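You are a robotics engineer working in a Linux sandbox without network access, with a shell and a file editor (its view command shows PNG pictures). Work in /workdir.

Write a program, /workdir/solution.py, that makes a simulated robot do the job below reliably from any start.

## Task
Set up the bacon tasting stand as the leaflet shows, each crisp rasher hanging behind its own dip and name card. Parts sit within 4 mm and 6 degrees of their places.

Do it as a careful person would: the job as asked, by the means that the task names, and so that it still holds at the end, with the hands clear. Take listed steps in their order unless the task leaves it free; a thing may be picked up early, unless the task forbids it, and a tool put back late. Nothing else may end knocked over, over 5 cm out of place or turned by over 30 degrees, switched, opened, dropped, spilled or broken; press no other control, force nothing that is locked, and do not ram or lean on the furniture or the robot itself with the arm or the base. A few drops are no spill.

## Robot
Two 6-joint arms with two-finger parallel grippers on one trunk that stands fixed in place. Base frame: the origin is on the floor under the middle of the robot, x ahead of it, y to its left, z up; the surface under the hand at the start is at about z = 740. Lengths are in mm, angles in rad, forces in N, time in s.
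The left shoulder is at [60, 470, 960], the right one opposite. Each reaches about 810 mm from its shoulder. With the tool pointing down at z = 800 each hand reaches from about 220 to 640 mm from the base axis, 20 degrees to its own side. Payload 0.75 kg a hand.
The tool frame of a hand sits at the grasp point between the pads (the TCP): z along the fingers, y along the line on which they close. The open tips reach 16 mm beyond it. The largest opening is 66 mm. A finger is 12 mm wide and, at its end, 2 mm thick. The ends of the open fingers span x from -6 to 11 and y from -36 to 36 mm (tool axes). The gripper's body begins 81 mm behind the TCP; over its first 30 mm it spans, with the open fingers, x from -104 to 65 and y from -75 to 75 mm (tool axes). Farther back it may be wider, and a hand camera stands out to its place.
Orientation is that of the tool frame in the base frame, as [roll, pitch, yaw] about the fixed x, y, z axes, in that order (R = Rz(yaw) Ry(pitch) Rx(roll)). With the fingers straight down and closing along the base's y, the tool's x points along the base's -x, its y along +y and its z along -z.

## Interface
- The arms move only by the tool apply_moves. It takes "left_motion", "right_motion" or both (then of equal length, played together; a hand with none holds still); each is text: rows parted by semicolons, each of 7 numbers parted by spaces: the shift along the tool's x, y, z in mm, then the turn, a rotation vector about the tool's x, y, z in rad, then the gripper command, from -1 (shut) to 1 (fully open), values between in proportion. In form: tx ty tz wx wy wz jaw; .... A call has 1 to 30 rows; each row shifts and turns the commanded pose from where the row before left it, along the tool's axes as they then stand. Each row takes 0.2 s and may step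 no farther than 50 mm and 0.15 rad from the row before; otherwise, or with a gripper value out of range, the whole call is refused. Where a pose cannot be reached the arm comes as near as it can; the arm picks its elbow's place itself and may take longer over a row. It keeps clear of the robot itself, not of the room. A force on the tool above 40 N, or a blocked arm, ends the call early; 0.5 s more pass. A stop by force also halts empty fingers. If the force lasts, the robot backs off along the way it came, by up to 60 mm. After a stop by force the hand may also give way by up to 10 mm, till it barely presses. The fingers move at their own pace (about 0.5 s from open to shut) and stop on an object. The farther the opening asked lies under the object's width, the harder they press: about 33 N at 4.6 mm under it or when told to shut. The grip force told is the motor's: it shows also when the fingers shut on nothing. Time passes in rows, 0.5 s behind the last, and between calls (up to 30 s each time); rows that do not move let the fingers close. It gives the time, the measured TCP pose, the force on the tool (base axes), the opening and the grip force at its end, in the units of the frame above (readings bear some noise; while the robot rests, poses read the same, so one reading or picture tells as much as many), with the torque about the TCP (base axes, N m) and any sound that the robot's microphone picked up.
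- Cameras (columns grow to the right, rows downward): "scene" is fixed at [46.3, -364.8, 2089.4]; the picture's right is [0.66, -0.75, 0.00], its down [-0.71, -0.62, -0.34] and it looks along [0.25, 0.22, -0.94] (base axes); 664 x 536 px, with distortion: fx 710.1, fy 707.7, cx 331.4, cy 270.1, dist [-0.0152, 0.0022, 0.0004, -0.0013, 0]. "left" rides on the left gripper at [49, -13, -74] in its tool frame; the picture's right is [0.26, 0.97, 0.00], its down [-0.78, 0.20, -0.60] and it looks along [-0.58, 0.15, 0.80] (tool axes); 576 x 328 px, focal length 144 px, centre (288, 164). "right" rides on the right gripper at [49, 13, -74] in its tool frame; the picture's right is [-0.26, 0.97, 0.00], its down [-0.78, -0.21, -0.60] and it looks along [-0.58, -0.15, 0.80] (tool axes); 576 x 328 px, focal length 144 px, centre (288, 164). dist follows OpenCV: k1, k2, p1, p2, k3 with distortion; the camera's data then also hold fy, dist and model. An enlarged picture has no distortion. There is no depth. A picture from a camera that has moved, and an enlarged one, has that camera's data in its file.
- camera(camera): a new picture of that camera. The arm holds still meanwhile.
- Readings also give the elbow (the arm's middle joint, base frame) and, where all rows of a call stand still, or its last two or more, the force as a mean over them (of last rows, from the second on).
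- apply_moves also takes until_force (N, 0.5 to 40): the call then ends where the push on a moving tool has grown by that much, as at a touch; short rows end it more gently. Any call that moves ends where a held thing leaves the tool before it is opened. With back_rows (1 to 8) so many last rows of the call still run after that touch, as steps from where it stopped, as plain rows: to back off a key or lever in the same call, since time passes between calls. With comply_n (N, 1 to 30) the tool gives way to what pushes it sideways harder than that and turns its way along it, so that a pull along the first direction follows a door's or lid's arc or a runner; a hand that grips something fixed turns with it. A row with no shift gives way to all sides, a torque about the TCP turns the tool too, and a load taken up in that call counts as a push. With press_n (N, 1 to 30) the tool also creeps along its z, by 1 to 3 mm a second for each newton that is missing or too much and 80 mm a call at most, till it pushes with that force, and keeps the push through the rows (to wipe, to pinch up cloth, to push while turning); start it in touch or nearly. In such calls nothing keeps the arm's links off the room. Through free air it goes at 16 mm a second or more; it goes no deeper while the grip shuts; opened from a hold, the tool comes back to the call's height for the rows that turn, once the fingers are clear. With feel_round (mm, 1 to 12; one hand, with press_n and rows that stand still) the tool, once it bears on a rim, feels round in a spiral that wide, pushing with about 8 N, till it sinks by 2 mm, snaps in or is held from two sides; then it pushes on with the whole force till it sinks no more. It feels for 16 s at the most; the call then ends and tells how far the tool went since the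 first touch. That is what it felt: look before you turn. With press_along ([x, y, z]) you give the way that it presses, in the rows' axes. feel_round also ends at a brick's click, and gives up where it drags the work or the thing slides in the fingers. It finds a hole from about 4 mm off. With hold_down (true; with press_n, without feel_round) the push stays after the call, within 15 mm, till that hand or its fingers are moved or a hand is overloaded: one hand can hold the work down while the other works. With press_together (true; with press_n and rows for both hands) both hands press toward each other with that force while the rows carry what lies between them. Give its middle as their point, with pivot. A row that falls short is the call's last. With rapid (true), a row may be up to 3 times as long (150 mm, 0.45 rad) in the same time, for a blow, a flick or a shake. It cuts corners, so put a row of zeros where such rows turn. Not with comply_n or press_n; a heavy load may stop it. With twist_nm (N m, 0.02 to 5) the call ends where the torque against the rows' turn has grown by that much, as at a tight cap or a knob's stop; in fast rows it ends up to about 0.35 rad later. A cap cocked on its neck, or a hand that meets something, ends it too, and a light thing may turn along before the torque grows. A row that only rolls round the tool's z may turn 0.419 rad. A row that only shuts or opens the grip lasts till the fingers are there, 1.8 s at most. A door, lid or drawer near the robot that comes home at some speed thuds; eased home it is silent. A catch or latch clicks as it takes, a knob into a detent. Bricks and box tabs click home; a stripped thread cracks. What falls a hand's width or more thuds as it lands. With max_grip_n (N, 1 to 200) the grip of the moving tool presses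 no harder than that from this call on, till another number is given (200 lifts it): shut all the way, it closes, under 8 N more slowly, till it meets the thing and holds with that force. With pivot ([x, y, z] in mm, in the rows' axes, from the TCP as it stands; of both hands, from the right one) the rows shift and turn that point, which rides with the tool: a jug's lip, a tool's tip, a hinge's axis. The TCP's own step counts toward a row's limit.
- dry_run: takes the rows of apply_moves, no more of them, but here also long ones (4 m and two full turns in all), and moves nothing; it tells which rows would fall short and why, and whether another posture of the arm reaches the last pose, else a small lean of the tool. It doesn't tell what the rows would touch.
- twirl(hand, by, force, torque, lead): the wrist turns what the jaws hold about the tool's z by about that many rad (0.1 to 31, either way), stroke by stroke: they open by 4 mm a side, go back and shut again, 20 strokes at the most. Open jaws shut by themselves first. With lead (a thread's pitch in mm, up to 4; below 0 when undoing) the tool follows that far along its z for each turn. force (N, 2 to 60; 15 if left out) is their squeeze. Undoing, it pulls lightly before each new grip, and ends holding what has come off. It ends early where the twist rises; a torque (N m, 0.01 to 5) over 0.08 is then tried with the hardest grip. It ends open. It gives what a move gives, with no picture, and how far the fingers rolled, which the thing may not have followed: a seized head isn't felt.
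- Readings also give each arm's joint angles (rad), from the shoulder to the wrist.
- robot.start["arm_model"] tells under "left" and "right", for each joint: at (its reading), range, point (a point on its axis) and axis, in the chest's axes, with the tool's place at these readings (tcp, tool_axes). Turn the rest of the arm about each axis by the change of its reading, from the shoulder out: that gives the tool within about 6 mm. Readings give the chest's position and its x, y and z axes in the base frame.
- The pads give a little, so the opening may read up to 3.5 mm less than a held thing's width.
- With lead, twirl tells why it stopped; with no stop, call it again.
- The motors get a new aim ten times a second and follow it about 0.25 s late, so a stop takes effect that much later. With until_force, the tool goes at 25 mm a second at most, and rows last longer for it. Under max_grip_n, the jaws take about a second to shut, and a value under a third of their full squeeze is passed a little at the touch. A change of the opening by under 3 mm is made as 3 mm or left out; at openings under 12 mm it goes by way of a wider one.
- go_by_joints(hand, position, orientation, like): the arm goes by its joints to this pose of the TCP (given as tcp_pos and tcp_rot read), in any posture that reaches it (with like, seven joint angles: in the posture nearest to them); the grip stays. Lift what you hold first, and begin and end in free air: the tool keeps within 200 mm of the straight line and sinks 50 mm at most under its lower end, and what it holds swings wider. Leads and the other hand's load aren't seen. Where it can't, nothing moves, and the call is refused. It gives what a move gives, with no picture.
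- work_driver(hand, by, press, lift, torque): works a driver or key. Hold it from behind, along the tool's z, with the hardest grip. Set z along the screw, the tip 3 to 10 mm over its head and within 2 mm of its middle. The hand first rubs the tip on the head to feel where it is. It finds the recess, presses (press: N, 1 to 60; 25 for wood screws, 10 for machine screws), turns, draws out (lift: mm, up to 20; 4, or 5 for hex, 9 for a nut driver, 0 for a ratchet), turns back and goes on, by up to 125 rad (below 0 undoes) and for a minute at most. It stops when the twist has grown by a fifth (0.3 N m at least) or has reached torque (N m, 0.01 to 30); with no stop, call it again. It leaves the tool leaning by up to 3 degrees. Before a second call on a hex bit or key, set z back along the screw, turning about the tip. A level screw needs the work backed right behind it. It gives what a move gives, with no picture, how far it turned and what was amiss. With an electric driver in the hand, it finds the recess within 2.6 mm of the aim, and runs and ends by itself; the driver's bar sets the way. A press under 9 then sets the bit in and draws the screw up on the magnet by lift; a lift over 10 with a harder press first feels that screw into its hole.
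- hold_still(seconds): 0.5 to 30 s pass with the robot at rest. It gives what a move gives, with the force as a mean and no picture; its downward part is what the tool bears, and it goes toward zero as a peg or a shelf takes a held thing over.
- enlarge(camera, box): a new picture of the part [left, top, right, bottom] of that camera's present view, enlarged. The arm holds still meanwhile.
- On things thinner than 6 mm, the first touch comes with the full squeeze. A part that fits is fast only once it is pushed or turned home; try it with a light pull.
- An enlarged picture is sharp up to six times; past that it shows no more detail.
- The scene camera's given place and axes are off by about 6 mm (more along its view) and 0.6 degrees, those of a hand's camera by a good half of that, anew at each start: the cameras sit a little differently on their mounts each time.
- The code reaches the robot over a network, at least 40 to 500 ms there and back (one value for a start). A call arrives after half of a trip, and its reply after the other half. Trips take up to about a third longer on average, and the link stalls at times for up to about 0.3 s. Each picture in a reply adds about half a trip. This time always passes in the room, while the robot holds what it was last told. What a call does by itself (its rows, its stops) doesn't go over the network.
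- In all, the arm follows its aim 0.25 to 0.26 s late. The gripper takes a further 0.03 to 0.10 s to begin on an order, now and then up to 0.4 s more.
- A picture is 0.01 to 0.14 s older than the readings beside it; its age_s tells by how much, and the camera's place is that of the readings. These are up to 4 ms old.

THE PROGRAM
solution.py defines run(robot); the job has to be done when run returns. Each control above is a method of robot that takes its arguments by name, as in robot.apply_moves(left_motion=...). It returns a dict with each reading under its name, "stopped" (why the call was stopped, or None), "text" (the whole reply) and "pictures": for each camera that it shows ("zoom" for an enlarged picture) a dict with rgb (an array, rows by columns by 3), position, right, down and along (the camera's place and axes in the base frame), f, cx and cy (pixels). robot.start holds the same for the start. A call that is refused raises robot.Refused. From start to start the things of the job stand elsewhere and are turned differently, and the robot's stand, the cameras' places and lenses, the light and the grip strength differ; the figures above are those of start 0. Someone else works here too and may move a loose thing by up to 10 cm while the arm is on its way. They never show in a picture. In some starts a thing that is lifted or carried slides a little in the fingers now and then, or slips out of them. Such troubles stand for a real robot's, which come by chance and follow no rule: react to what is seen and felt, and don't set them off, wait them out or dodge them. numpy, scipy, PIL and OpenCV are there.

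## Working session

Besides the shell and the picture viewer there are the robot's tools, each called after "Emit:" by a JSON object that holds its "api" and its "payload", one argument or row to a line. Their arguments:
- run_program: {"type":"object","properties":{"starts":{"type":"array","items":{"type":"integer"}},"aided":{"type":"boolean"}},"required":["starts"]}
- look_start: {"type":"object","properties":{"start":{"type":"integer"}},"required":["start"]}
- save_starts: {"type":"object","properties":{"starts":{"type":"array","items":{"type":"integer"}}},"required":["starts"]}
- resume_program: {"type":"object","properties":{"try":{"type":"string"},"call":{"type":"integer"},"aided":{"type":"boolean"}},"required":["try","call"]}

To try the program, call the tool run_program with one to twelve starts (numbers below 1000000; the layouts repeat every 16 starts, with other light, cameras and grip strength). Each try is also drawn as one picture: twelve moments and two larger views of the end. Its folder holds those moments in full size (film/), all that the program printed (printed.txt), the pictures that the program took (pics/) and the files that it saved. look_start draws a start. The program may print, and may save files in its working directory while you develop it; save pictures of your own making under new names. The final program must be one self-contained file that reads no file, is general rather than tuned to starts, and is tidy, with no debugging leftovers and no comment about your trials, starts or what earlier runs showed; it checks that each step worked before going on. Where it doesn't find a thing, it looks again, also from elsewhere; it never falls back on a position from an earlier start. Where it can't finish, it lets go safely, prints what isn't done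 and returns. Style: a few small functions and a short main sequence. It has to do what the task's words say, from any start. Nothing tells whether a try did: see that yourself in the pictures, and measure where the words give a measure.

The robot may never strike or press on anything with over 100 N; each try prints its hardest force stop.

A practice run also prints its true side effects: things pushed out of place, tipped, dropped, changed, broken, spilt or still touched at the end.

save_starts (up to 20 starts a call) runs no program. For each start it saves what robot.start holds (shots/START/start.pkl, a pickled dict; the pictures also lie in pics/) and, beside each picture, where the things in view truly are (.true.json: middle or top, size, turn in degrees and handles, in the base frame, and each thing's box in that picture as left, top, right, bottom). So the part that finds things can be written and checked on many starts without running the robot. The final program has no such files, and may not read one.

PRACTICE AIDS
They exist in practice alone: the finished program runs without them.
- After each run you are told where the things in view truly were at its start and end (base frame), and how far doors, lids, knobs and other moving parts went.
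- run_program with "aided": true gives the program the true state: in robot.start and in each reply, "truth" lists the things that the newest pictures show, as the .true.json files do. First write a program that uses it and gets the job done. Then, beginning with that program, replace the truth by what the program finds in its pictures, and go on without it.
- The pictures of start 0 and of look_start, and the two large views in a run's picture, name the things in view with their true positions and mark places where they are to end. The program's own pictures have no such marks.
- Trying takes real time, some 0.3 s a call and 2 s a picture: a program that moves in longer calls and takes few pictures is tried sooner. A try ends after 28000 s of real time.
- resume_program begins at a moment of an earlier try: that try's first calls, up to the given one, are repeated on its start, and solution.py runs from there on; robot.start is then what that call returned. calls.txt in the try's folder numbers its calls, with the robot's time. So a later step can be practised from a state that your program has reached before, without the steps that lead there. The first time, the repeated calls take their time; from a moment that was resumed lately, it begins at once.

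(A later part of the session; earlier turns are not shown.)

```bash
cd /workdir && wc -l src/*.py && cat build.sh && cat src/h_work.py
```

```text
  110 src/a_base.py
  293 src/b_things.py
  159 src/c_vision.py
  176 src/d_arm.py
  183 src/e_world.py
  180 src/f_travel.py
  127 src/g_plan.py
  262 src/h_work.py
 1490 total
#!/bin/bash
cd /workdir; cat src/[a-z]_*.py > solution.py
[ "$1" = dev ] && cat dev/trailer.py >> solution.py
[ -n "$2" ] && cat "$2" >> solution.py
python -m py_compile solution.py && wc -l solution.py


# ---------------------------------------------------------------- looking closely

def close_views(world, arm, part, *poses):
    """The hand camera's whole view, and an enlarged one of the part's lower end at these poses."""
    corners = part.kind.corners[part.kind.corners[:, 2] < 50]
    points = np.vstack([carry(T, corners) + shift for T in poses for shift in np.vstack([np.eye(3), -np.eye(3)]) * 12])
    return [world.look(arm), world.look(arm, points)]


def refit(world, views, thing, near):
    """Renews a thing's pose, best at the point near; it counts as in its seat unless it plainly is not. Tells whether it was seen."""
    home = thing.home
    about = pose(home[:3, :3], near)
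    found = fit(views, thing, home, thing.slack, 3, home if thing.support else about)
    if found.share < 0.8 and thing is not world.stand:
        if not thing.support:
            other = fit(views, thing, nearby(views[0], thing.kind, home, 12), RESTING, 3, about)
        elif thing.kind.strays:
            sharp = views[1:] if thing.kind is CARD else views
            found, *others = [fit(sharp, thing, home @ stray, thing.slack, 3) for stray in [at(), *thing.kind.strays]]
            other = best_of(others)
        else:
            other = best_of(fit(views, thing, home @ at(z=z), (3, 3, 2, 3, 3, 2), 5) for z in (0, 4))
        if other.share > (found.share if thing.slack is RESTING else max(found.share + 0.11, 0.69)):
            found, thing.seat = other, thing.seat if thing.support else levelled(other.T)
    seen = found.share > thing.kind.proof
    world.shift(thing, found.T if seen else home)
    return seen


def confirm(world, views, thing, near):
    """Refits a thing and what bears it; what is not there is lost."""
    if thing.support:
        confirm(world, views, thing.support, near)
    if not refit(world, views, thing, near):
        thing.lost = True
        raise Trouble('%s is not where it was' % thing)


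def inspect(world, arm, part, thing):
    """Confirms a thing in close views of a part."""
    confirm(world, close_views(world, arm, part, part.T), thing, part.T[:3, 3])


def check_hold(arm, views):
    """Finds how the part lies in the fingers: as it was taken, unless it has plainly slid."""
    part, about = arm.load, arm.tool @ at(*TIP)
    extent, tips = norm(carry(inv(about) @ part.T, part.kind.corners), axis=1).max(), (inv(part.T) @ about)[2, 3]

    def slid(drop, play):
        return fit(views, part, part.T @ at(z=-drop), (.6, play / extent / DEG, .5, play, .5, play), 2 + play, about)
    by_the_pin = part.kind is POST and arm.gap < 9
    found = slid(by_the_pin * (SHOULDER + 2 - tips), 1.1)
    if found.share < 0.8 and not by_the_pin:
        other = best_of(slid(drop, 4.5) for drop in np.arange(0, max(part.kind.top - tips, 1), 7))
        found = other if other.share > max(found.share + 0.12, 0.75) else found
    part.T, arm.held = found.T, inv(arm.tool) @ found.T


def seems_there(views, part):
    """Renews a part's pose from afar; in doubt it stands upright."""
    fits = [fit(views, part, part.home @ lapse, part.slack, 2) for lapse in [at(), *part.kind.lapses]]
    found = max(fits, key=lambda found: found.share - lean_of(found.T) / 4)
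    seen = found.share > {POST: 0.16, RAIL: 0.4, RASHER: 0.4}.get(part.kind, 0.62)
    part.T = found.T if seen else part.home
    return seen


def review(world, parts, within):
    """Looks the parts over with the scene camera; gives those that seem not to be in their places.
    The rail is held by its pins, so a small shift of it is the camera's error at that height."""
    stand_back(world)
    views = [world.zoom(carry(world.stand.home, half * [1, 1, 5])) for half in STAND_HALVES]
    world.rest(world.stand, None, fit(views, world.stand, world.stand.home, (.02, .02, .5, 2, 2, .2), 4).T)
    unseen = [part for part in parts if part.known and any(in_view(view, part) for view in views) and not seems_there(views, part)]
    error = world.offset(world.rail)[:3, 3]
    for part in parts if norm(error) < 2.5 else []:
        part.T = at(*-world.stand.T[:3, :3] @ error * (part.kind in ALOFT)) @ part.T
    return [part for part in parts if part in unseen or not world.is_placed(part, within)]


# ---------------------------------------------------------------- taking and putting

def lookout(world, stance, part):
    """A pose over the seat for a good look; the hand is tilted back till it also sees enough of the support."""
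    arm, support = stance.arm, stance.support
    arm.opening = 66
    for pitch in (0, 12, 24, 36):
        T = arm.within_reach(hover(stance, part, part.kind.lookout) @ pose(ry(pitch * DEG)))
        if not support or len(View(arm.lens, T @ arm.mount, fingers(T, 66), world.bodies()).edges(support, support.T)) > 40:
            break
    return beside(world, arm, T, part.kind.asides[0])


def grasp(part, stance):
    """Closes the fingers on a part where it was last seen, which sets it upright; gives the stance for that pose."""
    arm, kind, expected = stance.arm, part.kind, stance.place
    arm.origin = stance
    stance = replace(stance, support=None, seat=levelled(part.T, part.T[2, 3]))
    if norm((stance.place - expected)[:3, 3]) > 15 or arm.strain(stance.tool) > 0.06:
        raise Trouble('%s has moved' % part)
    arm.opening = kind.opening
    arm.move(hover(stance, part))
    arm.move(stance.tool)
    arm.settle(stance.tool, 1.5)
    offset = untwist(inv(stance.tool) @ arm.tool) * [0, 1, 0, 1, 0, 1]
    arm.grip(0, kind.force)
    if not 0.4 * kind.width < arm.gap < kind.width + 4:
        raise Trouble('the fingers did not close on %s' % part)
    arm.load, arm.held, part.support = part, inv(stance.grasp @ twist(offset)), None
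    return stance


def release(world, stance):
    arm, part = stance.arm, stance.arm.load
    arm.move(arm.tool, learn=False)
    arm.load = None
    world.rest(part, stance.support, stance.seat)
    arm.grip(part.kind.opening)
    arm.move(hover(stance, part))


def take(part, stance):
    stance.arm.move(grasp(part, stance).above(part.kind.lift), 6)


def insert(world, stance, nudge):
    """Aims the held part at its seat, a nudge beside it, and leads it in; tells whether it went in."""
    arm, part = stance.arm, stance.arm.load
    views = close_views(world, arm, part, part.T, stance.place)
    if part.kind is not RAIL:
        check_hold(arm, views)
    if stance.support:
        confirm(world, views, stance.support, stance.place[:3, 3])
    stance.grasp, aside = inv(arm.held), at(*nudge * arm.tool[:2, 0] / norm(arm.tool[:2, 0]))
    top, mouth, *inside = [aside @ T for T in [stance.above(part.kind.lift)] + stance.entry(part.kind.depth)]
    arm.follow(path([arm.tool, raised(arm, arm.tool, top[2, 3]), top, mouth], 7))
    arm.settle(mouth, 0.9, arm.held[:3, 3])
    arm.follow(path([arm.tool] + inside, 2.5), learn=False)
    if arm.miss(inside[-1], arm.held[:3, 3])[2] > 5.7:
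        return False
    if part.kind.depth:
        arm.move(aside @ stance.above(-2.5), 4, learn=False)
    _, across, height = arm.miss(stance.tool, arm.held[:3, 3]) @ stance.place[:3, :3]
    return max(height, abs(across)) < 2.9 if stance.corner else height < 5.7


def put(world, part, stance):
    arm, kind = stance.arm, part.kind
    stance.grasp = inv(arm.held)
    for nudge in (0, 1.5, -1.5, 0, 3, -3):
        travel(world, arm, beside(world, arm, stance.above(kind.lift), kind.asides[1], stance.support if kind is POST else None))
        if insert(world, stance, nudge):
            return release(world, stance)
        arm.move(stance.above(kind.lift), 6)
    raise Trouble('%s does not go into its seat' % part)


def adjust(world, part, stance):
    """Sets a part straight without taking it from its seat."""
    arm = stance.arm
    grasp(part, stance)
    if part.kind in ALOFT:
        stance.grasp = inv(arm.held)
        arm.move(stance.above(1.5), 4)
        arm.settle(stance.above(1.5), 0.7, arm.held[:3, 3])
    release(world, stance)


def bring(world, part):
    """Brings a part to its place, by way of a resting place where one hand cannot."""
    for _ in range(4):
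        if not part.known:
            raise Trouble('%s is not in sight' % part)
        source, target = Planner(world, part).first_leg()
        askew = world.is_seated(part) and not world.is_placed(part, 2)
        travel(world, source.arm, lookout(world, source, part))
        inspect(world, source.arm, part, world.stand if askew else part)
        if world.is_placed(part) and not askew:
            return
        if world.is_seated(part):
            adjust(world, part, source)
            target = source
        else:
            take(part, source)
            put(world, part, target)
        target.arm.move(lookout(world, target, part))
        inspect(world, target.arm, part, part)
        if world.is_placed(part):
            return
    if not world.is_seated(part):
        raise Trouble('%s does not stay in its place' % part)


def let_go(world):
    """Frees the hands; what one holds goes back where it came from, or is set down there as well as may be."""
    for arm in world.arms:
        part = arm.load
        if part:
            try:
                if not all(thing.known for thing in world.fixtures):
                    look_round(world, world.fixtures)
                put(world, part, arm.origin)
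            except Trouble as trouble:
                print(trouble)
        if arm.load:
            travel(world, arm, arm.origin.above(part.kind.lift))
            arm.move(arm.origin.above(part.kind.depth / 2), 4, learn=False)
            release(world, arm.origin)
            part.lost = True
        if arm.opening == 0:
            arm.grip(min(arm.gap + 20, 66))


# ---------------------------------------------------------------- the job

def place_all(world, parts):
    """Sees to each part in turn; one that gives trouble waits till the others are done."""
    queue = list(parts)
    for _ in range(len(parts) + 6):
        part = queue.pop(0)
        try:
            bring(world, part)
        except Trouble as trouble:
            print(trouble)
            queue.append(part)
            let_go(world)
            look_round(world, world.things)
            if not any(part.known for part in queue):
                break
        if not queue:
            return
    raise Trouble('gave up on ' + ', '.join(map(str, queue)))


def do_step(world, step):
    """Places a step's parts, the farthest first, and then sets right whatever of the work so far seems amiss."""
    place_all(world, sorted(step, key=lambda part: -norm(world.offset(part)[:2, 3])))
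    for within in (2.4, 2.8, 3.2):
        amiss = review(world, world.parts[:world.parts.index(step[-1]) + 1], within)
        if not amiss:
            return
        place_all(world, amiss)
    stand_back(world)


def run(robot):
    world = World(robot)
    try:
        survey(world, clear_view(world), world.things)
        if not world.stand.known:
            raise Trouble('the stand is not in sight')
        calibrate(world)
        look_round(world, world.things)
        for step in world.steps:
            do_step(world, step)
    except Trouble as trouble:
        print(trouble)
    undone = [str(part) for part in world.parts if not world.is_placed(part, 4)]
    print('not done: ' + ', '.join(undone) if undone else 'the stand is set up')
```

```bash
cd /workdir/dev && cat seg.sh fin.sh && ./seg.sh 034_start24 600 736 | cut -c1-260 | head -120
```

```text
#!/bin/bash
# seg.sh run from to [pattern to drop]
awk -v a=$2 -v b=$3 '$1+0>=a && $1+0<=b' /workdir/runs/$1/dev.txt | grep -Ev "${4:-zzzz}" | sed 's/the //g; s/est-true/e-t/; s/  */ /g; s/\[ /[/g' | cut -c1-190
#!/bin/bash
# fin.sh run...: the last review, and all odd events
for r in "$@"; do echo "== $r"; f=/workdir/runs/$r/dev.txt
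grep -E "PRINT|ADJUST|insert False|END|amiss \['" $f | sed 's/the //g; s/  */ /g' | cut -c1-150
tac $f | awk '/^      the .* off /{a[n++]=$0;next} /REVIEW/{for(i=n-1;i>=0;i--)print a[i];exit} {n=0}' | sed 's/the //g; s/  */ /g; s/\[ /[/g'
done
 601.3 #261 move z 812 miss [1.3 0.1 -0.2] [0. -0.1 -0.2] strain -0.53
 603.3 #262 move z 777 miss [0.2 -0.9 -0.3] [-0.1 0. -0. ] strain -0.47
 607.2 #264 move z 806 miss [0.2 -1.6 -2.9] [-0.3 0.1 0. ] strain -0.52
 607.2 #264 PUT pepper cup right corner 0 tilt 0 lean 0 slope 0.0 cost 0.0 at [544.7 -204.2 749.1] on stand
 613.3 #267 fit pepper cup 0.94 [-1. -0.3 0. ] [-0.3 -0. 0. ]
 613.3 #267 hold gap 44.8 e-t [0. -5.8 0.8] yaw 0.0 tilt 1
 613.3 #267 fit stand 0.76 [0.2 0.5 0.3] [-0.1 0. -0. ]
 613.3 #267 aim e-t [-0.4 -5.7 0.2] yaw -0.9 tilt 0 v019_aim_pepper_cup
 617.5 #269 move z 803 miss [-1.7 0.2 -3. ] [-0.1 0.5 0.2] strain -0.28
 619.2 #270 move z 803 miss [0.7 1.5 -1.1] [0.3 -0.1 0. ] strain -0.28
 620.8 #271 move z 803 miss [0.8 -0.2 -1.2] [-0.1 -0.2 0.2] strain -0.28
 622.4 #272 move z 803 miss [-1.5 0.3 -0.5] [0. 0.3 0.1] strain -0.28
 626.8 #274 move z 783 miss [-0.1 -0.2 2.8] [0.1 -0.1 -0.2] strain -0.25
 626.8 #274 insert True 0 (array([-0.1, -0.1, 0.3]), 'gap', 44.5)
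 628.4 #275 move z 785 miss [-0.1 0. 0.1] [0. -0.1 0. ] strain -0.25
 632.0 #277 move z 820 miss [0.2 -0.1 0.6] [0.2 -0.1 -0.2] strain -0.30
 633.6 #278 move z 820 miss [1.6 0.6 1.9] [0.2 -0.2 0. ] strain -0.30
 633.6 #280 fit stand 0.73 [0.4 0.4 -0. ] [-0. -0.1 0. ]
 633.6 #280 fit pepper cup 0.95 [-0.6 -0.2 0.4] [-0.1 -0. -0. ]
 633.6 #280 inspect pepper cup v020_inspect_pepper_cup e-t [0.4 -5. 0.4] yaw 0.0 tilt 0 off [-0.6 -0.2 0.4] lean 0.1
 645.7 #284 fit stand 0.99 [0. -0. -0.] [0. 0. 0.]
 645.7 #284 fit maple cup 0.91 [-0.8 -0.4 0.1] [0. -0.1 -0. ]
 645.7 #284 fit pepper cup 0.96 [-0.7 0.3 -0.1] [0.1 -0.1 0. ]
 645.7 #284 fit chilli cup 0.96 [0.4 -0.8 0. ] [0.1 0.1 0. ]
 645.7 #284 fit herb cup 0.93 [-1.1 -0.2 0. ] [-0.1 -0.2 -0. ]
 645.7 #284 REVIEW v021_review amiss [] stand [0. 0. 0.] 
 659.5 #288 fit card holder 0.77 [0.4 0.5 0.3] [-0.1 -0.4 0.1]
 659.5 #288 fit maple card 0.83 [0.4 -0.3 -0.2] [0.4 -0.1 -0.2]
 659.5 #288 inspect maple card v022_inspect_maple_card e-t [4.3 -5.2 0.1] yaw -0.3 tilt 0 off [396.4 -25.5 -9.9] lean 0.7
 659.5 #288 TAKE maple card left corner 0 tilt 40 lean 0 slope 0.0 cost 1.9 at [546.8 120.6 752.3] on card holder cpu 72
 661.8 #289 move z 828 miss [-0.3 0. -0.6] [0.2 0.1 -0.4] strain -0.32
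 663.9 #290 move z 797 miss [1. -0.3 -0.8] [-0. -0.2 0. ] strain -0.26
 667.8 #292 move z 821 miss [0.5 0.5 0.7] [0.1 -0.4 -0.1] strain -0.31
 667.8 #292 PUT maple card left corner -28 tilt 40 lean 0 slope 0.0 cost 3.3 at [560.7 -36.8 762. ] on stand
 671.9 #295 fit maple card 0.88 [-0.5 0.2 -0.2] [-0.2 -0.3 -0.2]
 671.9 #295 hold gap 0.8 e-t [1.9 -5.1 0.4] yaw -0.3 tilt 0
 671.9 #295 fit stand 0.84 [0.4 0.5 0.3] [0.2 -0. -0.1]
 671.9 #295 aim e-t [-0.7 -5.5 0.5] yaw -0.9 tilt 0 v023_aim_maple_card
 676.2 #297 move z 819 miss [1.2 0.2 0.6] [0. -0.3 -0.2] strain -0.12
 678.1 #298 move z 819 miss [-1. 0.4 -0.4] [-0.1 0.2 -0.1] strain -0.12
 679.7 #299 move z 819 miss [1.1 0.9 0.1] [0.1 -0.1 0.2] strain -0.12
 681.3 #300 move z 819 miss [-0.9 0.3 0.5] [0.1 0.1 -0.4] strain -0.12
 687.2 #302 move z 803 miss [0.3 -0.8 4.9] [-0.2 -0. 0.1] strain -0.03
 687.2 #302 insert True 0 (array([0.3, -0.8, 2.4]), 'gap', 0.8)
 688.8 #303 move z 808 miss [-0.6 -0.2 0.4] [-0. 0.1 -0.1] strain -0.03
 693.2 #305 move z 839 miss [-0. -0.6 2.4] [-0.2 -0. 0.1] strain -0.10
 695.2 #306 move z 839 miss [-0.7 0. -0.9] [-0. 0.2 0.2] strain -0.19
 695.2 #308 fit stand 0.61 [0.5 0.4 0.3] [0.1 0. -0.1]
 695.2 #308 fit maple card 0.85 [-0.4 -0.1 0.3] [-0.3 -0.2 -0. ]
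 695.2 #308 inspect maple card v024_inspect_maple_card e-t [1.4 -4.9 0.6] yaw -0.9 tilt 0 off [239.6 -0.1 0.3] lean 0.4
 726.9 #316 fit stand 0.67 [-0.7 0.7 0.5] [-0.2 -0.4 0.2]
 726.9 #316 fit maple card 0.87 [-0.5 -0.3 -0.2] [0. 0.4 -0.3]
 726.9 #316 inspect maple card v025_inspect_maple_card e-t [1.5 -6.1 0.3] yaw -0.9 tilt 0 off [239.5 -0.3 -0.2] lean 0.4
 726.9 #316 TAKE maple card right corner 0 tilt 15 lean 12 slope 0.2 cost 7.0 at [560.2 -37.7 762.5] on stand cpu 74
 729.2 #317 move z 841 miss [3.3 -0.9 1.7] [0.2 -0.4 -0. ] strain -0.17
 731.4 #318 move z 808 miss [4. -0.8 5.2] [-0. -0.6 0.1] strain -0.02
 733.1 #319 move z 808 miss [0.5 -0.8 -0.2] [0. -0.1 -0.1] strain -0.02
```

```bash
cd /workdir && cat src/a_base.py src/b_things.py
```

```text
"""Sets up the bacon tasting stand in the leaflet's order: cups, cards, posts, rail, rashers.

Lengths are in mm and poses are 4 x 4 matrices. Every thing is found by fitting a model of its
edges to the pictures; the arms are calibrated against the stand before the work begins.
"""
import functools
import itertools
from dataclasses import dataclass, replace

import cv2
import numpy as np
from scipy.optimize import least_squares, linear_sum_assignment
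from scipy.spatial import ConvexHull
from scipy.spatial.transform import Rotation

TABLE = 740.0
DEG = np.pi / 180
inv, norm = np.linalg.inv, np.linalg.norm


class Trouble(Exception):
    """A step did not work out."""


# ---------------------------------------------------------------- poses and kinematics

def pose(rotation=np.eye(3), position=(0, 0, 0)):
    T = np.eye(4)
    T[:3, :3], T[:3, 3] = rotation, position
    return T


def rz(a):
    c, s = np.cos(a), np.sin(a)
    return np.array([[c, -s, 0], [s, c, 0], [0, 0, 1]])


def ry(a):
    c, s = np.cos(a), np.sin(a)
    return np.array([[c, 0, s], [0, 1, 0], [-s, 0, c]])


def turn(vector):
    return cv2.Rodrigues(np.array(vector, float))[0]


def rotvec(R):
    return Rotation.from_matrix(R).as_rotvec()


def at(x=0, y=0, z=0, yaw=0):
    return pose(rz(yaw), (x, y, z))


def twist(v):
    return pose(turn(v[:3]), v[3:6])


def untwist(T):
    return np.r_[rotvec(T[:3, :3]), T[:3, 3]]


def carry(T, points):
    return np.asarray(points, float) @ T[:3, :3].T + T[:3, 3]


def wrap(angle):
    return (angle + np.pi) % (2 * np.pi) - np.pi


def yaw_of(T):
    return np.arctan2(T[1, 0], T[0, 0])


def lean_of(T):
    return np.arccos(np.clip(T[2, 2], -1, 1))


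def levelled(T, z=TABLE):
    return at(*T[:2, 3], z, yaw_of(T))


def grid(*axes):
    return np.array(list(itertools.product(*axes)), float)


def spread(half, step):
    return np.arange(-(half // step), half // step + 1) * step


UPPER_ARM, FOREARM, HAND = np.array([59.55, 0, 300]), 300.0, 199.7


def forward(q):
    """The tool's pose from the shoulder at these joint angles."""
    upper = rz(q[0]) @ ry(q[1])
    fore = upper @ ry(q[2])
    tool = fore @ rz(q[3]) @ ry(q[4]) @ rz(q[5])
    return pose(tool, upper @ UPPER_ARM + FOREARM * fore[:, 2] + HAND * tool[:, 2])


def inverse(T):
    """The elbow-up joint angles of a tool pose; the elbow is straight where it is out of reach."""
    wrist, a, crank = T[:3, 3] - HAND * T[:3, 2], norm(UPPER_ARM), np.arctan2(*UPPER_ARM[::2])
    bend = np.arccos(np.clip((wrist @ wrist - a * a - FOREARM ** 2) / (2 * a * FOREARM), -1, 1))
    swing = np.arctan2(wrist[1], wrist[0])
    lift = np.arctan2(norm(wrist[:2]), wrist[2]) - np.arctan2(FOREARM * np.sin(bend), a + FOREARM * np.cos(bend))
    M = (rz(swing) @ ry(lift + bend)).T @ T[:3, :3]
    return np.array([swing, lift - crank, bend + crank, np.arctan2(M[1, 2], M[0, 2]),
                     np.arccos(np.clip(M[2, 2], -1, 1)), np.arctan2(M[2, 1], -M[2, 0])])


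# ---------------------------------------------------------------- shapes
# An edge is a row of: point, tangent, direction to the inside, colour step towards the inside.

def tone(*rgb):
    return np.array(rgb) / norm(rgb)


DARK, LIGHT, ANY = tone(-1, -1, -1), tone(1, 1, 1), np.zeros(3)
BRASS, WOOD, VIVID = tone(.55, .25, -.8), tone(.5, -.1, -.85), tone(.1, -.3, -1)


def stroke(a, b, inward, colour, spacing=4):
    a, b = np.array(a, float), np.array(b, float)
    n = max(3, int(norm(b - a) / spacing))
    rest = np.full((n, 9), [*(b - a) / norm(b - a), *inward, *colour])
    return np.hstack([a + (np.arange(n)[:, None] + .5) / n * (b - a), rest])


def ring(centre, radius, colour, n=24):
    a = np.arange(n) * 2 * np.pi / n
    out = np.stack([np.cos(a), np.sin(a), 0 * a], 1)
    return np.hstack([centre + radius * out, out @ rz(-np.pi / 2), -out, np.full((n, 3), colour)])


def polygon(corners, colour, spacing=4):
    corners = np.array(corners, float)
    return np.vstack([stroke(a, b, corners.mean(0) - (a + b) / 2, colour, spacing)
                      for a, b in zip(corners, np.roll(corners, 1, 0))])


def rectangle(x, y, half_x, half_y, z, colour, spacing=4):
    edges = polygon([(x + i * half_x, y + j * half_y, z) for i, j in ((1, 1), (-1, 1), (-1, -1), (1, -1))], colour, spacing)
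    edges[:, 6:9] /= norm(edges[:, 6:9], axis=1, keepdims=True)
    return edges


def moved(edges, T):
    return np.hstack([carry(T, edges[:, :3]), edges[:, 3:6] @ T[:3, :3].T, edges[:, 6:9] @ T[:3, :3].T, edges[:, 9:]])


def far(edges, eye, slope=0.0):
    """Those edges whose inside is turned to the eye; a negative slope takes more of them."""
    sight = eye - edges[:, :3]
    return edges[np.sum(sight * edges[:, 6:9], 1) > slope * abs(sight[:, 2])]


def near(edges, eye, slope=0.0):
    sight = eye - edges[:, :3]
    return edges[np.sum(sight * edges[:, 6:9], 1) <= slope * abs(sight[:, 2])]


def flanks(eye, radius, low, high, colour, spacing=3):
    """The two outlines of an upright cylinder."""
    half, spacing = np.arccos(radius / max(norm(eye[:2]), radius)), spacing * norm(eye - [0, 0, high]) / (norm(eye[:2]) + 1)
    outs = [rz(np.arctan2(eye[1], eye[0]) + s * half)[:, 0] for s in (-1, 1)]
    return np.vstack([stroke(radius * o + [0, 0, low], radius * o + [0, 0, high], -o, colour, spacing) for o in outs])


def outline(eye, low, high, colour, spacing=4, along=(0, 1, 2)):
    """A box's outline, as far as it runs along these axes."""
    ends, found = np.array([low, high], float), [np.zeros((0, 12))]
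    seen = np.array([eye < ends[0], eye > ends[1]])
    for k, s, t in itertools.product(along, (0, 1), (0, 1)):
        i, j = (k + 1) % 3, (k + 2) % 3
        if seen[s, i] != seen[t, j]:
            a, inward = ends.copy(), np.zeros(3)
            a[:, i], a[:, j], inward[i], inward[j] = ends[s, i], ends[t, j], 1 - 2 * s, 1 - 2 * t
            found.append(stroke(*a, inward, colour, spacing))
    return np.vstack(found)


class Solid:
    """A convex body."""

    def __init__(self, corners):
        self.corners = np.array(corners, float)
        self.planes = np.unique(ConvexHull(self.corners).equations.round(6), axis=0)


def box(low, high):
    return Solid(grid(*zip(low, high)))


def column(x, y, radius, low, high):
    return Solid(np.vstack([ring((x, y, z), radius * 1.02, ANY, 12)[:, :3] for z in (low, high)]))


class Bodies:
    """Solids in their places, each with its owner: a list of (owner, pose, solid)."""

    def __init__(self, placed):
        self.owners = [owner for owner, _, _ in placed]
        self.corners = [carry(T, solid.corners) for _, T, solid in placed]
        self.planes = [solid.planes @ inv(T) for _, T, solid in placed]
        self.packed = [(np.vstack(rows), np.cumsum([0] + [len(r) for r in rows[:-1]])) if placed else None
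                       for rows in (self.corners, self.planes)]

    def beyond(self, other):
        """For each of these solids and each of the other's, how far the latter lies outside a face of the former."""
        (planes, plane_starts), (corners, corner_starts) = self.packed[1], other.packed[0]
        heights = planes[:, :3] @ corners.T + planes[:, 3:]
        return np.maximum.reduceat(np.minimum.reduceat(heights, corner_starts, 1), plane_starts, 0)

    def gap(self, other):
        return np.maximum(self.beyond(other), other.beyond(self).T).min()


# ---------------------------------------------------------------- the things of the job

COLUMNS = {'maple': -120, 'pepper': -40, 'chilli': 40, 'herb': 120}
BOARD, WELL_Y, WELL_Z, SLOT_Y, SOCKET_X, SOCKET_Y, SOCKET_Z, SHOULDER = 22, -12, 8, -68, 168, 50, 8, 150
SOCKETS, HOLDER_SLOTS = (-SOCKET_X, SOCKET_X), (-72, -24, 24, 72)
STAND_FACE, STAND_FOOT = rectangle(0, 0, 190, 85, BOARD - .4, DARK, 7), rectangle(0, 0, 190, 85, 0, DARK, 14)
WELL_RIMS = np.vstack([ring((x, WELL_Y, BOARD - .4), 24, DARK, 32) for x in COLUMNS.values()])
STAND_LIPS = np.vstack([rectangle(x, SLOT_Y, 31.05, 4.8, 31.25, LIGHT, 5) for x in COLUMNS.values()])
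SOCKET_RIMS = np.vstack([ring((x, SOCKET_Y, 36), r, c) for x in SOCKETS for r, c in ((13, LIGHT), (9.6, DARK))])
HOLDER_LIPS = np.vstack([rectangle(0, y, 31.05, 4.8, 21.25, LIGHT, 8) for y in HOLDER_SLOTS])
EYE_RIMS, EYE_FEET, EYE_HOLES = (np.vstack([ring((x, 0, z), r, c) for x in SOCKETS])
                                 for z, r, c in ((14, 10.3, BRASS), (0, 10.3, BRASS), (14, 6.35, DARK)))
SHEET = pose(turn([61.2 * DEG, 0, 0]), (0, 0, 3))


def stand_edges(eye):
    rims = far(WELL_RIMS, eye, .15)
    floors = rims * ([1] * 9 + [-1] * 3) - 13.2 * np.eye(12)[2]
    rims = WELL_RIMS if norm(eye) < 400 else rims
    return [far(STAND_FACE, eye), near(STAND_FOOT, eye, -.15), rims, floors, far(STAND_LIPS, eye, -.05), SOCKET_RIMS]


def leaflet_edges(eye):
    return [moved(edges, SHEET) for edges in (rectangle(0, 151.5, 210, 151.5, 0, ANY, 20), rectangle(152, 64, 45, 20.5, 0, DARK, 8),
                                              polygon([(-196, 189, 0), (-117, 173, 0), (-105, 195, 0), (-182, 210, 0)], DARK, 8))]


def rack_edges(eye):
    return [rectangle(0, 0, 144.5, 39.5, 3, ANY, 8), outline(eye, (-130, -5, 106), (130, 5, 116), ANY, 12, along=[0]),
            *[outline(eye, (x - 1.5, -11.5, 3), (x + 1.5, 11.5, 116), ANY, 12) for x in (-135, 135)]]


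def holder_edges(eye):
    return [outline(eye, (-37.7, -89.7, 0), (37.7, 89.7, 12), WOOD, 6), far(HOLDER_LIPS, eye, -.05)]


def block_edges(eye):
    return [outline(eye, (-50, -25, 0), (50, 25, 29.6), WOOD)]


def cup_edges(eye):
    return [ring((0, 0, 35), 20.25, VIVID, 36), far(ring((0, 0, 35), 22.8, LIGHT, 36), eye, -.1),
            flanks(eye, 23, 5, 33, ANY, 2), near(ring((0, 0, 2), 22.8, ANY, 36), eye, -.2)]


def card_edges(eye):
    return [outline(eye, (-27.9, -.9, 0), (27.9, .9, 44), VIVID, 2)]


def post_edges(eye):
    top = ring((0, 0, SHOULDER), 7, BRASS, 24)
    return [flanks(eye, 7, 3, SHOULDER, BRASS, 5), flanks(eye, 3.45, SHOULDER + 3, 163, BRASS, 1.5), far(top, eye, -.1),
            near(top, eye, -.1) * ([1] * 9 + [0] * 3), near(ring((0, 0, .5), 6.8, ANY, 32), eye, -.03)]


def rail_edges(eye):
    return [outline(eye, (-156, -5, 2.4), (156, 5, 11.6), WOOD, 4, along=[0]), EYE_HOLES,
            far(EYE_RIMS[abs(EYE_RIMS[:, 0]) > 160], eye, -.1), near(EYE_FEET[abs(EYE_FEET[:, 0]) > 160], eye, -.15)]


def rasher_edges(eye):
    end = np.sign(eye[0])
    found = [stroke((-14.7 * end, -5, 2.8), (-14.7 * end, 5, 2.8), (end, 0, 0), VIVID, 1),
             stroke((14.7 * end, -5, .5), (14.7 * end, 5, .5), (-end, 0, 1), VIVID, 1)]
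    for s in (-1, 1):
        if s * eye[1] > 8.3 - eye[2] / 15:
            found += [stroke((x, s * 8.3, -3), (x, s * 11, -45), (-x, 0, 0), VIVID, 5) for x in (-14.7, 14.7)]
        else:
            found += [stroke((-13, s * 7.8, 1), (13, s * 7.8, 1), (0, -s, -1), VIVID, 2.5),
                      stroke((14.7 * end, s * 8.3, -3), (14.7 * end, s * 10, -30), (-end, -s, 0), ANY, 5)]
    return found


def finger_edges(eye):
    """The tips of the open fingers."""
    return [stroke(np.multiply(a, [1, s, 1]), np.multiply(b, [1, s, 1]), inward, DARK, 1.5) for s in (-1, 1)
            for a, b, inward in (((6.9, 36.3, 15), (12.8, 49, -14), (-1, -s, 0)), ((-1.5, 33, 15.5), (5.5, 33, 15.5), (0, 0, -1)),
                                 ((-2.9, 33, 15), (-10.6, 34.9, -14), (1, 0, 0)))]


RESTING, ASTRAY = (.5, .5, 3, 5, 5, 2), (1.5, 1.5, 1.5, 2.5, 2.5, 1)
SHIFTED = [at(x, y) for x, y in grid((-6, 0, 6), (-4, 0, 4))]
LEANING = [twist([lean, 0, 0, 0, y, 0]) for lean, y in grid((-.12, .12), (-6.5, 0, 6.5))]
ONE_END_UP = [twist([0, -.16 * end, 0, 5 * end, 0, 4.5]) for end in (-1, 1)]


@dataclass(eq=False)
class Kind:
    """What things of one sort look like, and how they are handled."""
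    name: str
    edges: callable
    solids: list
    sketch: tuple = None         # how coarsely, and by how many of its groups of edges, it is searched for
    period: float = 180          # degrees after which it looks the same; 0 if it is round
    core: object = None          # points that show its flavour's colour
    palette: dict = None         # those colours, as tint() gives them
    sheen: tuple = (1, 1)        # how much duller or brighter they may look
    slack: tuple = RESTING       # how freely it sits in its seat: turns in degrees, then shifts
    strays: tuple = ()           # other poses in which it may rest in its seat
    lapses: tuple = ()           # such poses that show even from afar
    proof: float = 0.45          # the share of its edges that shows it to be there
    width: float = 0             # the opening that the fingers read on it
    opening: float = 66
    force: float = 200
    depth: float = 0             # how far it sinks into the snug part of its seat
    lift: float = 0              # how far it must rise to be well clear
    grasps: tuple = ()           # the fingertips' x and z on it, and the hand's tilt in degrees
    leans: tuple = ((0,), (0,))  # sideways leans in degrees that it bears when taken and when put
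    slopes: tuple = (0,)         # of its way out of the seat, along its x
    asides: tuple = ((), ())     # sideways shifts for a good look at it when seated and when held
    lookout: float = 0           # how much higher the hand rises for that look
    corner: float = 0            # the x of the corner by which it is led in first, if any

    def __post_init__(self):
        self.corners = np.vstack([np.zeros(3)] + [solid.corners for solid in self.solids])
        self.radius, self.top = norm(self.corners[:, :2], axis=1).max(), self.corners[:, 2].max()

    def sketched(self, riders=()):
        """A stand-in to search for, with the (part, pose) that it bears."""
        return replace(self, edges=lambda eye: self.edges(eye)[:self.sketch[1]] + [
            moved(part.kind.seen_from(eye, seat)[::2], seat) for part, seat in riders])

    def seen_from(self, eye, T):
        return np.vstack(self.edges(carry(inv(T), eye)))


STAND = Kind('stand', stand_edges, [box((-190, -85, 0), (190, 85, BOARD))]
             + [box((x - 31, SLOT_Y - 4.6, BOARD), (x + 31, SLOT_Y + 4.6, 31)) for x in COLUMNS.values()]
             + [column(x, SOCKET_Y, 12.6, BOARD, 36) for x in SOCKETS], (6.5, 2), 360, slack=(.3, .3, .4, 1.5, 1.5, 1.2), proof=.3)
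LEAFLET = Kind('leaflet', leaflet_edges, [Solid([(x, y, z) for x in (-215, 215) for y, z in ((-5, 0), (145, 275), (230, 0))])], (8, 3), 360)
RACK = Kind('rack', rack_edges, [box((-145, -40, 0), (145, 40, 3)), box((-135, -5, 106), (135, 5, 116))]
            + [box((x - 2, -12, 3), (x + 2, 12, 117)) for x in (-135, 135)], (4.5, 4), proof=.3)
HOLDER = Kind('card holder', holder_edges, [box((-38, -90, 0), (38, 90, 12))]
              + [box((-31, y - 4.6, 12), (31, y + 4.6, 21)) for y in HOLDER_SLOTS], (4, 1), proof=.38)
BLOCK = Kind('post block', block_edges, [box((-50, -25, 0), (50, 25, 30))], (3.5, 1))
CUP = Kind('cup', cup_edges, [column(0, 0, 23, 0, 36)], (1.4, 4), period=0, core=grid(spread(12, 4), spread(12, 4), [33]),
           palette={'maple': (1.25, .96), 'pepper': (.31, .1), 'chilli': (.78, .05), 'herb': (.5, .77)},
           slack=(.5, .5, .1, 1, 1, .6), width=45, depth=14, lift=29,
           grasps=[(0, 21, t) for t in (0, 10, 20, 28, 35, 42, 50)] + [(0, 27, t) for t in (36, 43, 50)])
CARD = Kind('card', card_edges, [box((-28, -1, 0), (28, 1, 44))], core=grid(spread(24, 4), [0], [18, 22, 32, 36, 40]),
            palette={'maple': (.59, .42), 'pepper': (.12, .08), 'chilli': (.45, .08), 'herb': (.1, .3)}, sheen=(.8, 1.8),
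            slack=(2, .5, .8, .9, .6, .6), strays=LEANING + ONE_END_UP, lapses=ONE_END_UP, width=1, opening=24, depth=9.3, lift=24, corner=28,
            grasps=[(x, 31, t) for x, t in ((0, 0), (0, 15), (0, 28), (-8, 35), (-16, 40))],
            leans=(spread(16, 4), spread(8, 2)), asides=((28, -54, 15), (-14, 16)))
POST = Kind('post', post_edges, [column(0, 0, 7, 0, SHOULDER), column(0, 0, 3.5, SHOULDER, 171)], period=0,
            slack=(.5, .5, .1, .6, .6, .6), proof=.25, width=13, opening=46, depth=28, lift=43,
            grasps=[(0, z, t) for z, t in ((100, 10), (100, 25), (92, 40), (85, 50), (75, 60))], asides=((), (-24, 24)))
RAIL = Kind('rail', rail_edges, [box((-158, -5, 0), (158, 5, 14))] + [column(x, 0, 10, 0, 14) for x in SOCKETS], (3.5, 4),
            slack=(1, .2, .6, 2, 2, .5), strays=SHIFTED, width=9.2, opening=36, depth=21, lift=36,
            grasps=[(x, 4.5 + t / 30, t) for x, t in ((0, 0), (0, 15), (0, 28), (-25, 35), (-50, 38))], leans=(spread(12, 4), (0,)))
RASHER = Kind('rasher', rasher_edges, [Solid([(x, s * y, z) for x in (-15, 15) for s in (-1, 1) for y, z in ((8.4, 3), (16, -85))])],
              core=grid(spread(10, 2), [-4, 0, 4], [-2, 1]),
              palette={'maple': (1.09, .63), 'pepper': (.29, .07), 'chilli': (.86, .14), 'herb': (.56, .48)},
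              slack=(1.2, .5, 1.5, 2.5, 1.2, .6), strays=SHIFTED, lapses=[at(x) for x in (-9, -6, -3, 3, 6, 9)],
              proof=.3, width=19.5, opening=42, force=8, lift=98, lookout=50,
              grasps=[(x, -8, t) for x, t in ((0, 0), (0, 15), (0, 28), (-4, 39))],
              leans=(spread(10, 5), spread(15, 7.5)), slopes=(0, -.4, -.8))
CARD_HUES = {'maple': tone(.35, .45, -.8), 'pepper': DARK, 'chilli': tone(.7, -.55, -.45), 'herb': tone(-.75, .65, -.1)}


class Thing:
    """One thing: its pose T as last seen, its support (None for the table), its seat on that, and its goal on the stand."""

    def __init__(self, kind, label='', goal=None):
        self.kind, self.label, self.goal = kind, label, goal
        self.T, self.support, self.seat, self.lost = np.eye(4), None, np.eye(4), True

    def __str__(self):
        return ('the %s %s' % (self.label, self.kind.name)).replace('  ', ' ')

    @property
    def known(self):
        return not self.lost and (self.support is None or self.support.known)

    @property
    def home(self):
        return self.support.T @ self.seat if self.support else self.seat

    @property
    def slack(self):
        return self.kind.slack if self.support or self.kind is STAND else RESTING

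    def bodies(self, T=None):
        return [(self, self.T if T is None else T, solid) for solid in self.kind.solids]
```

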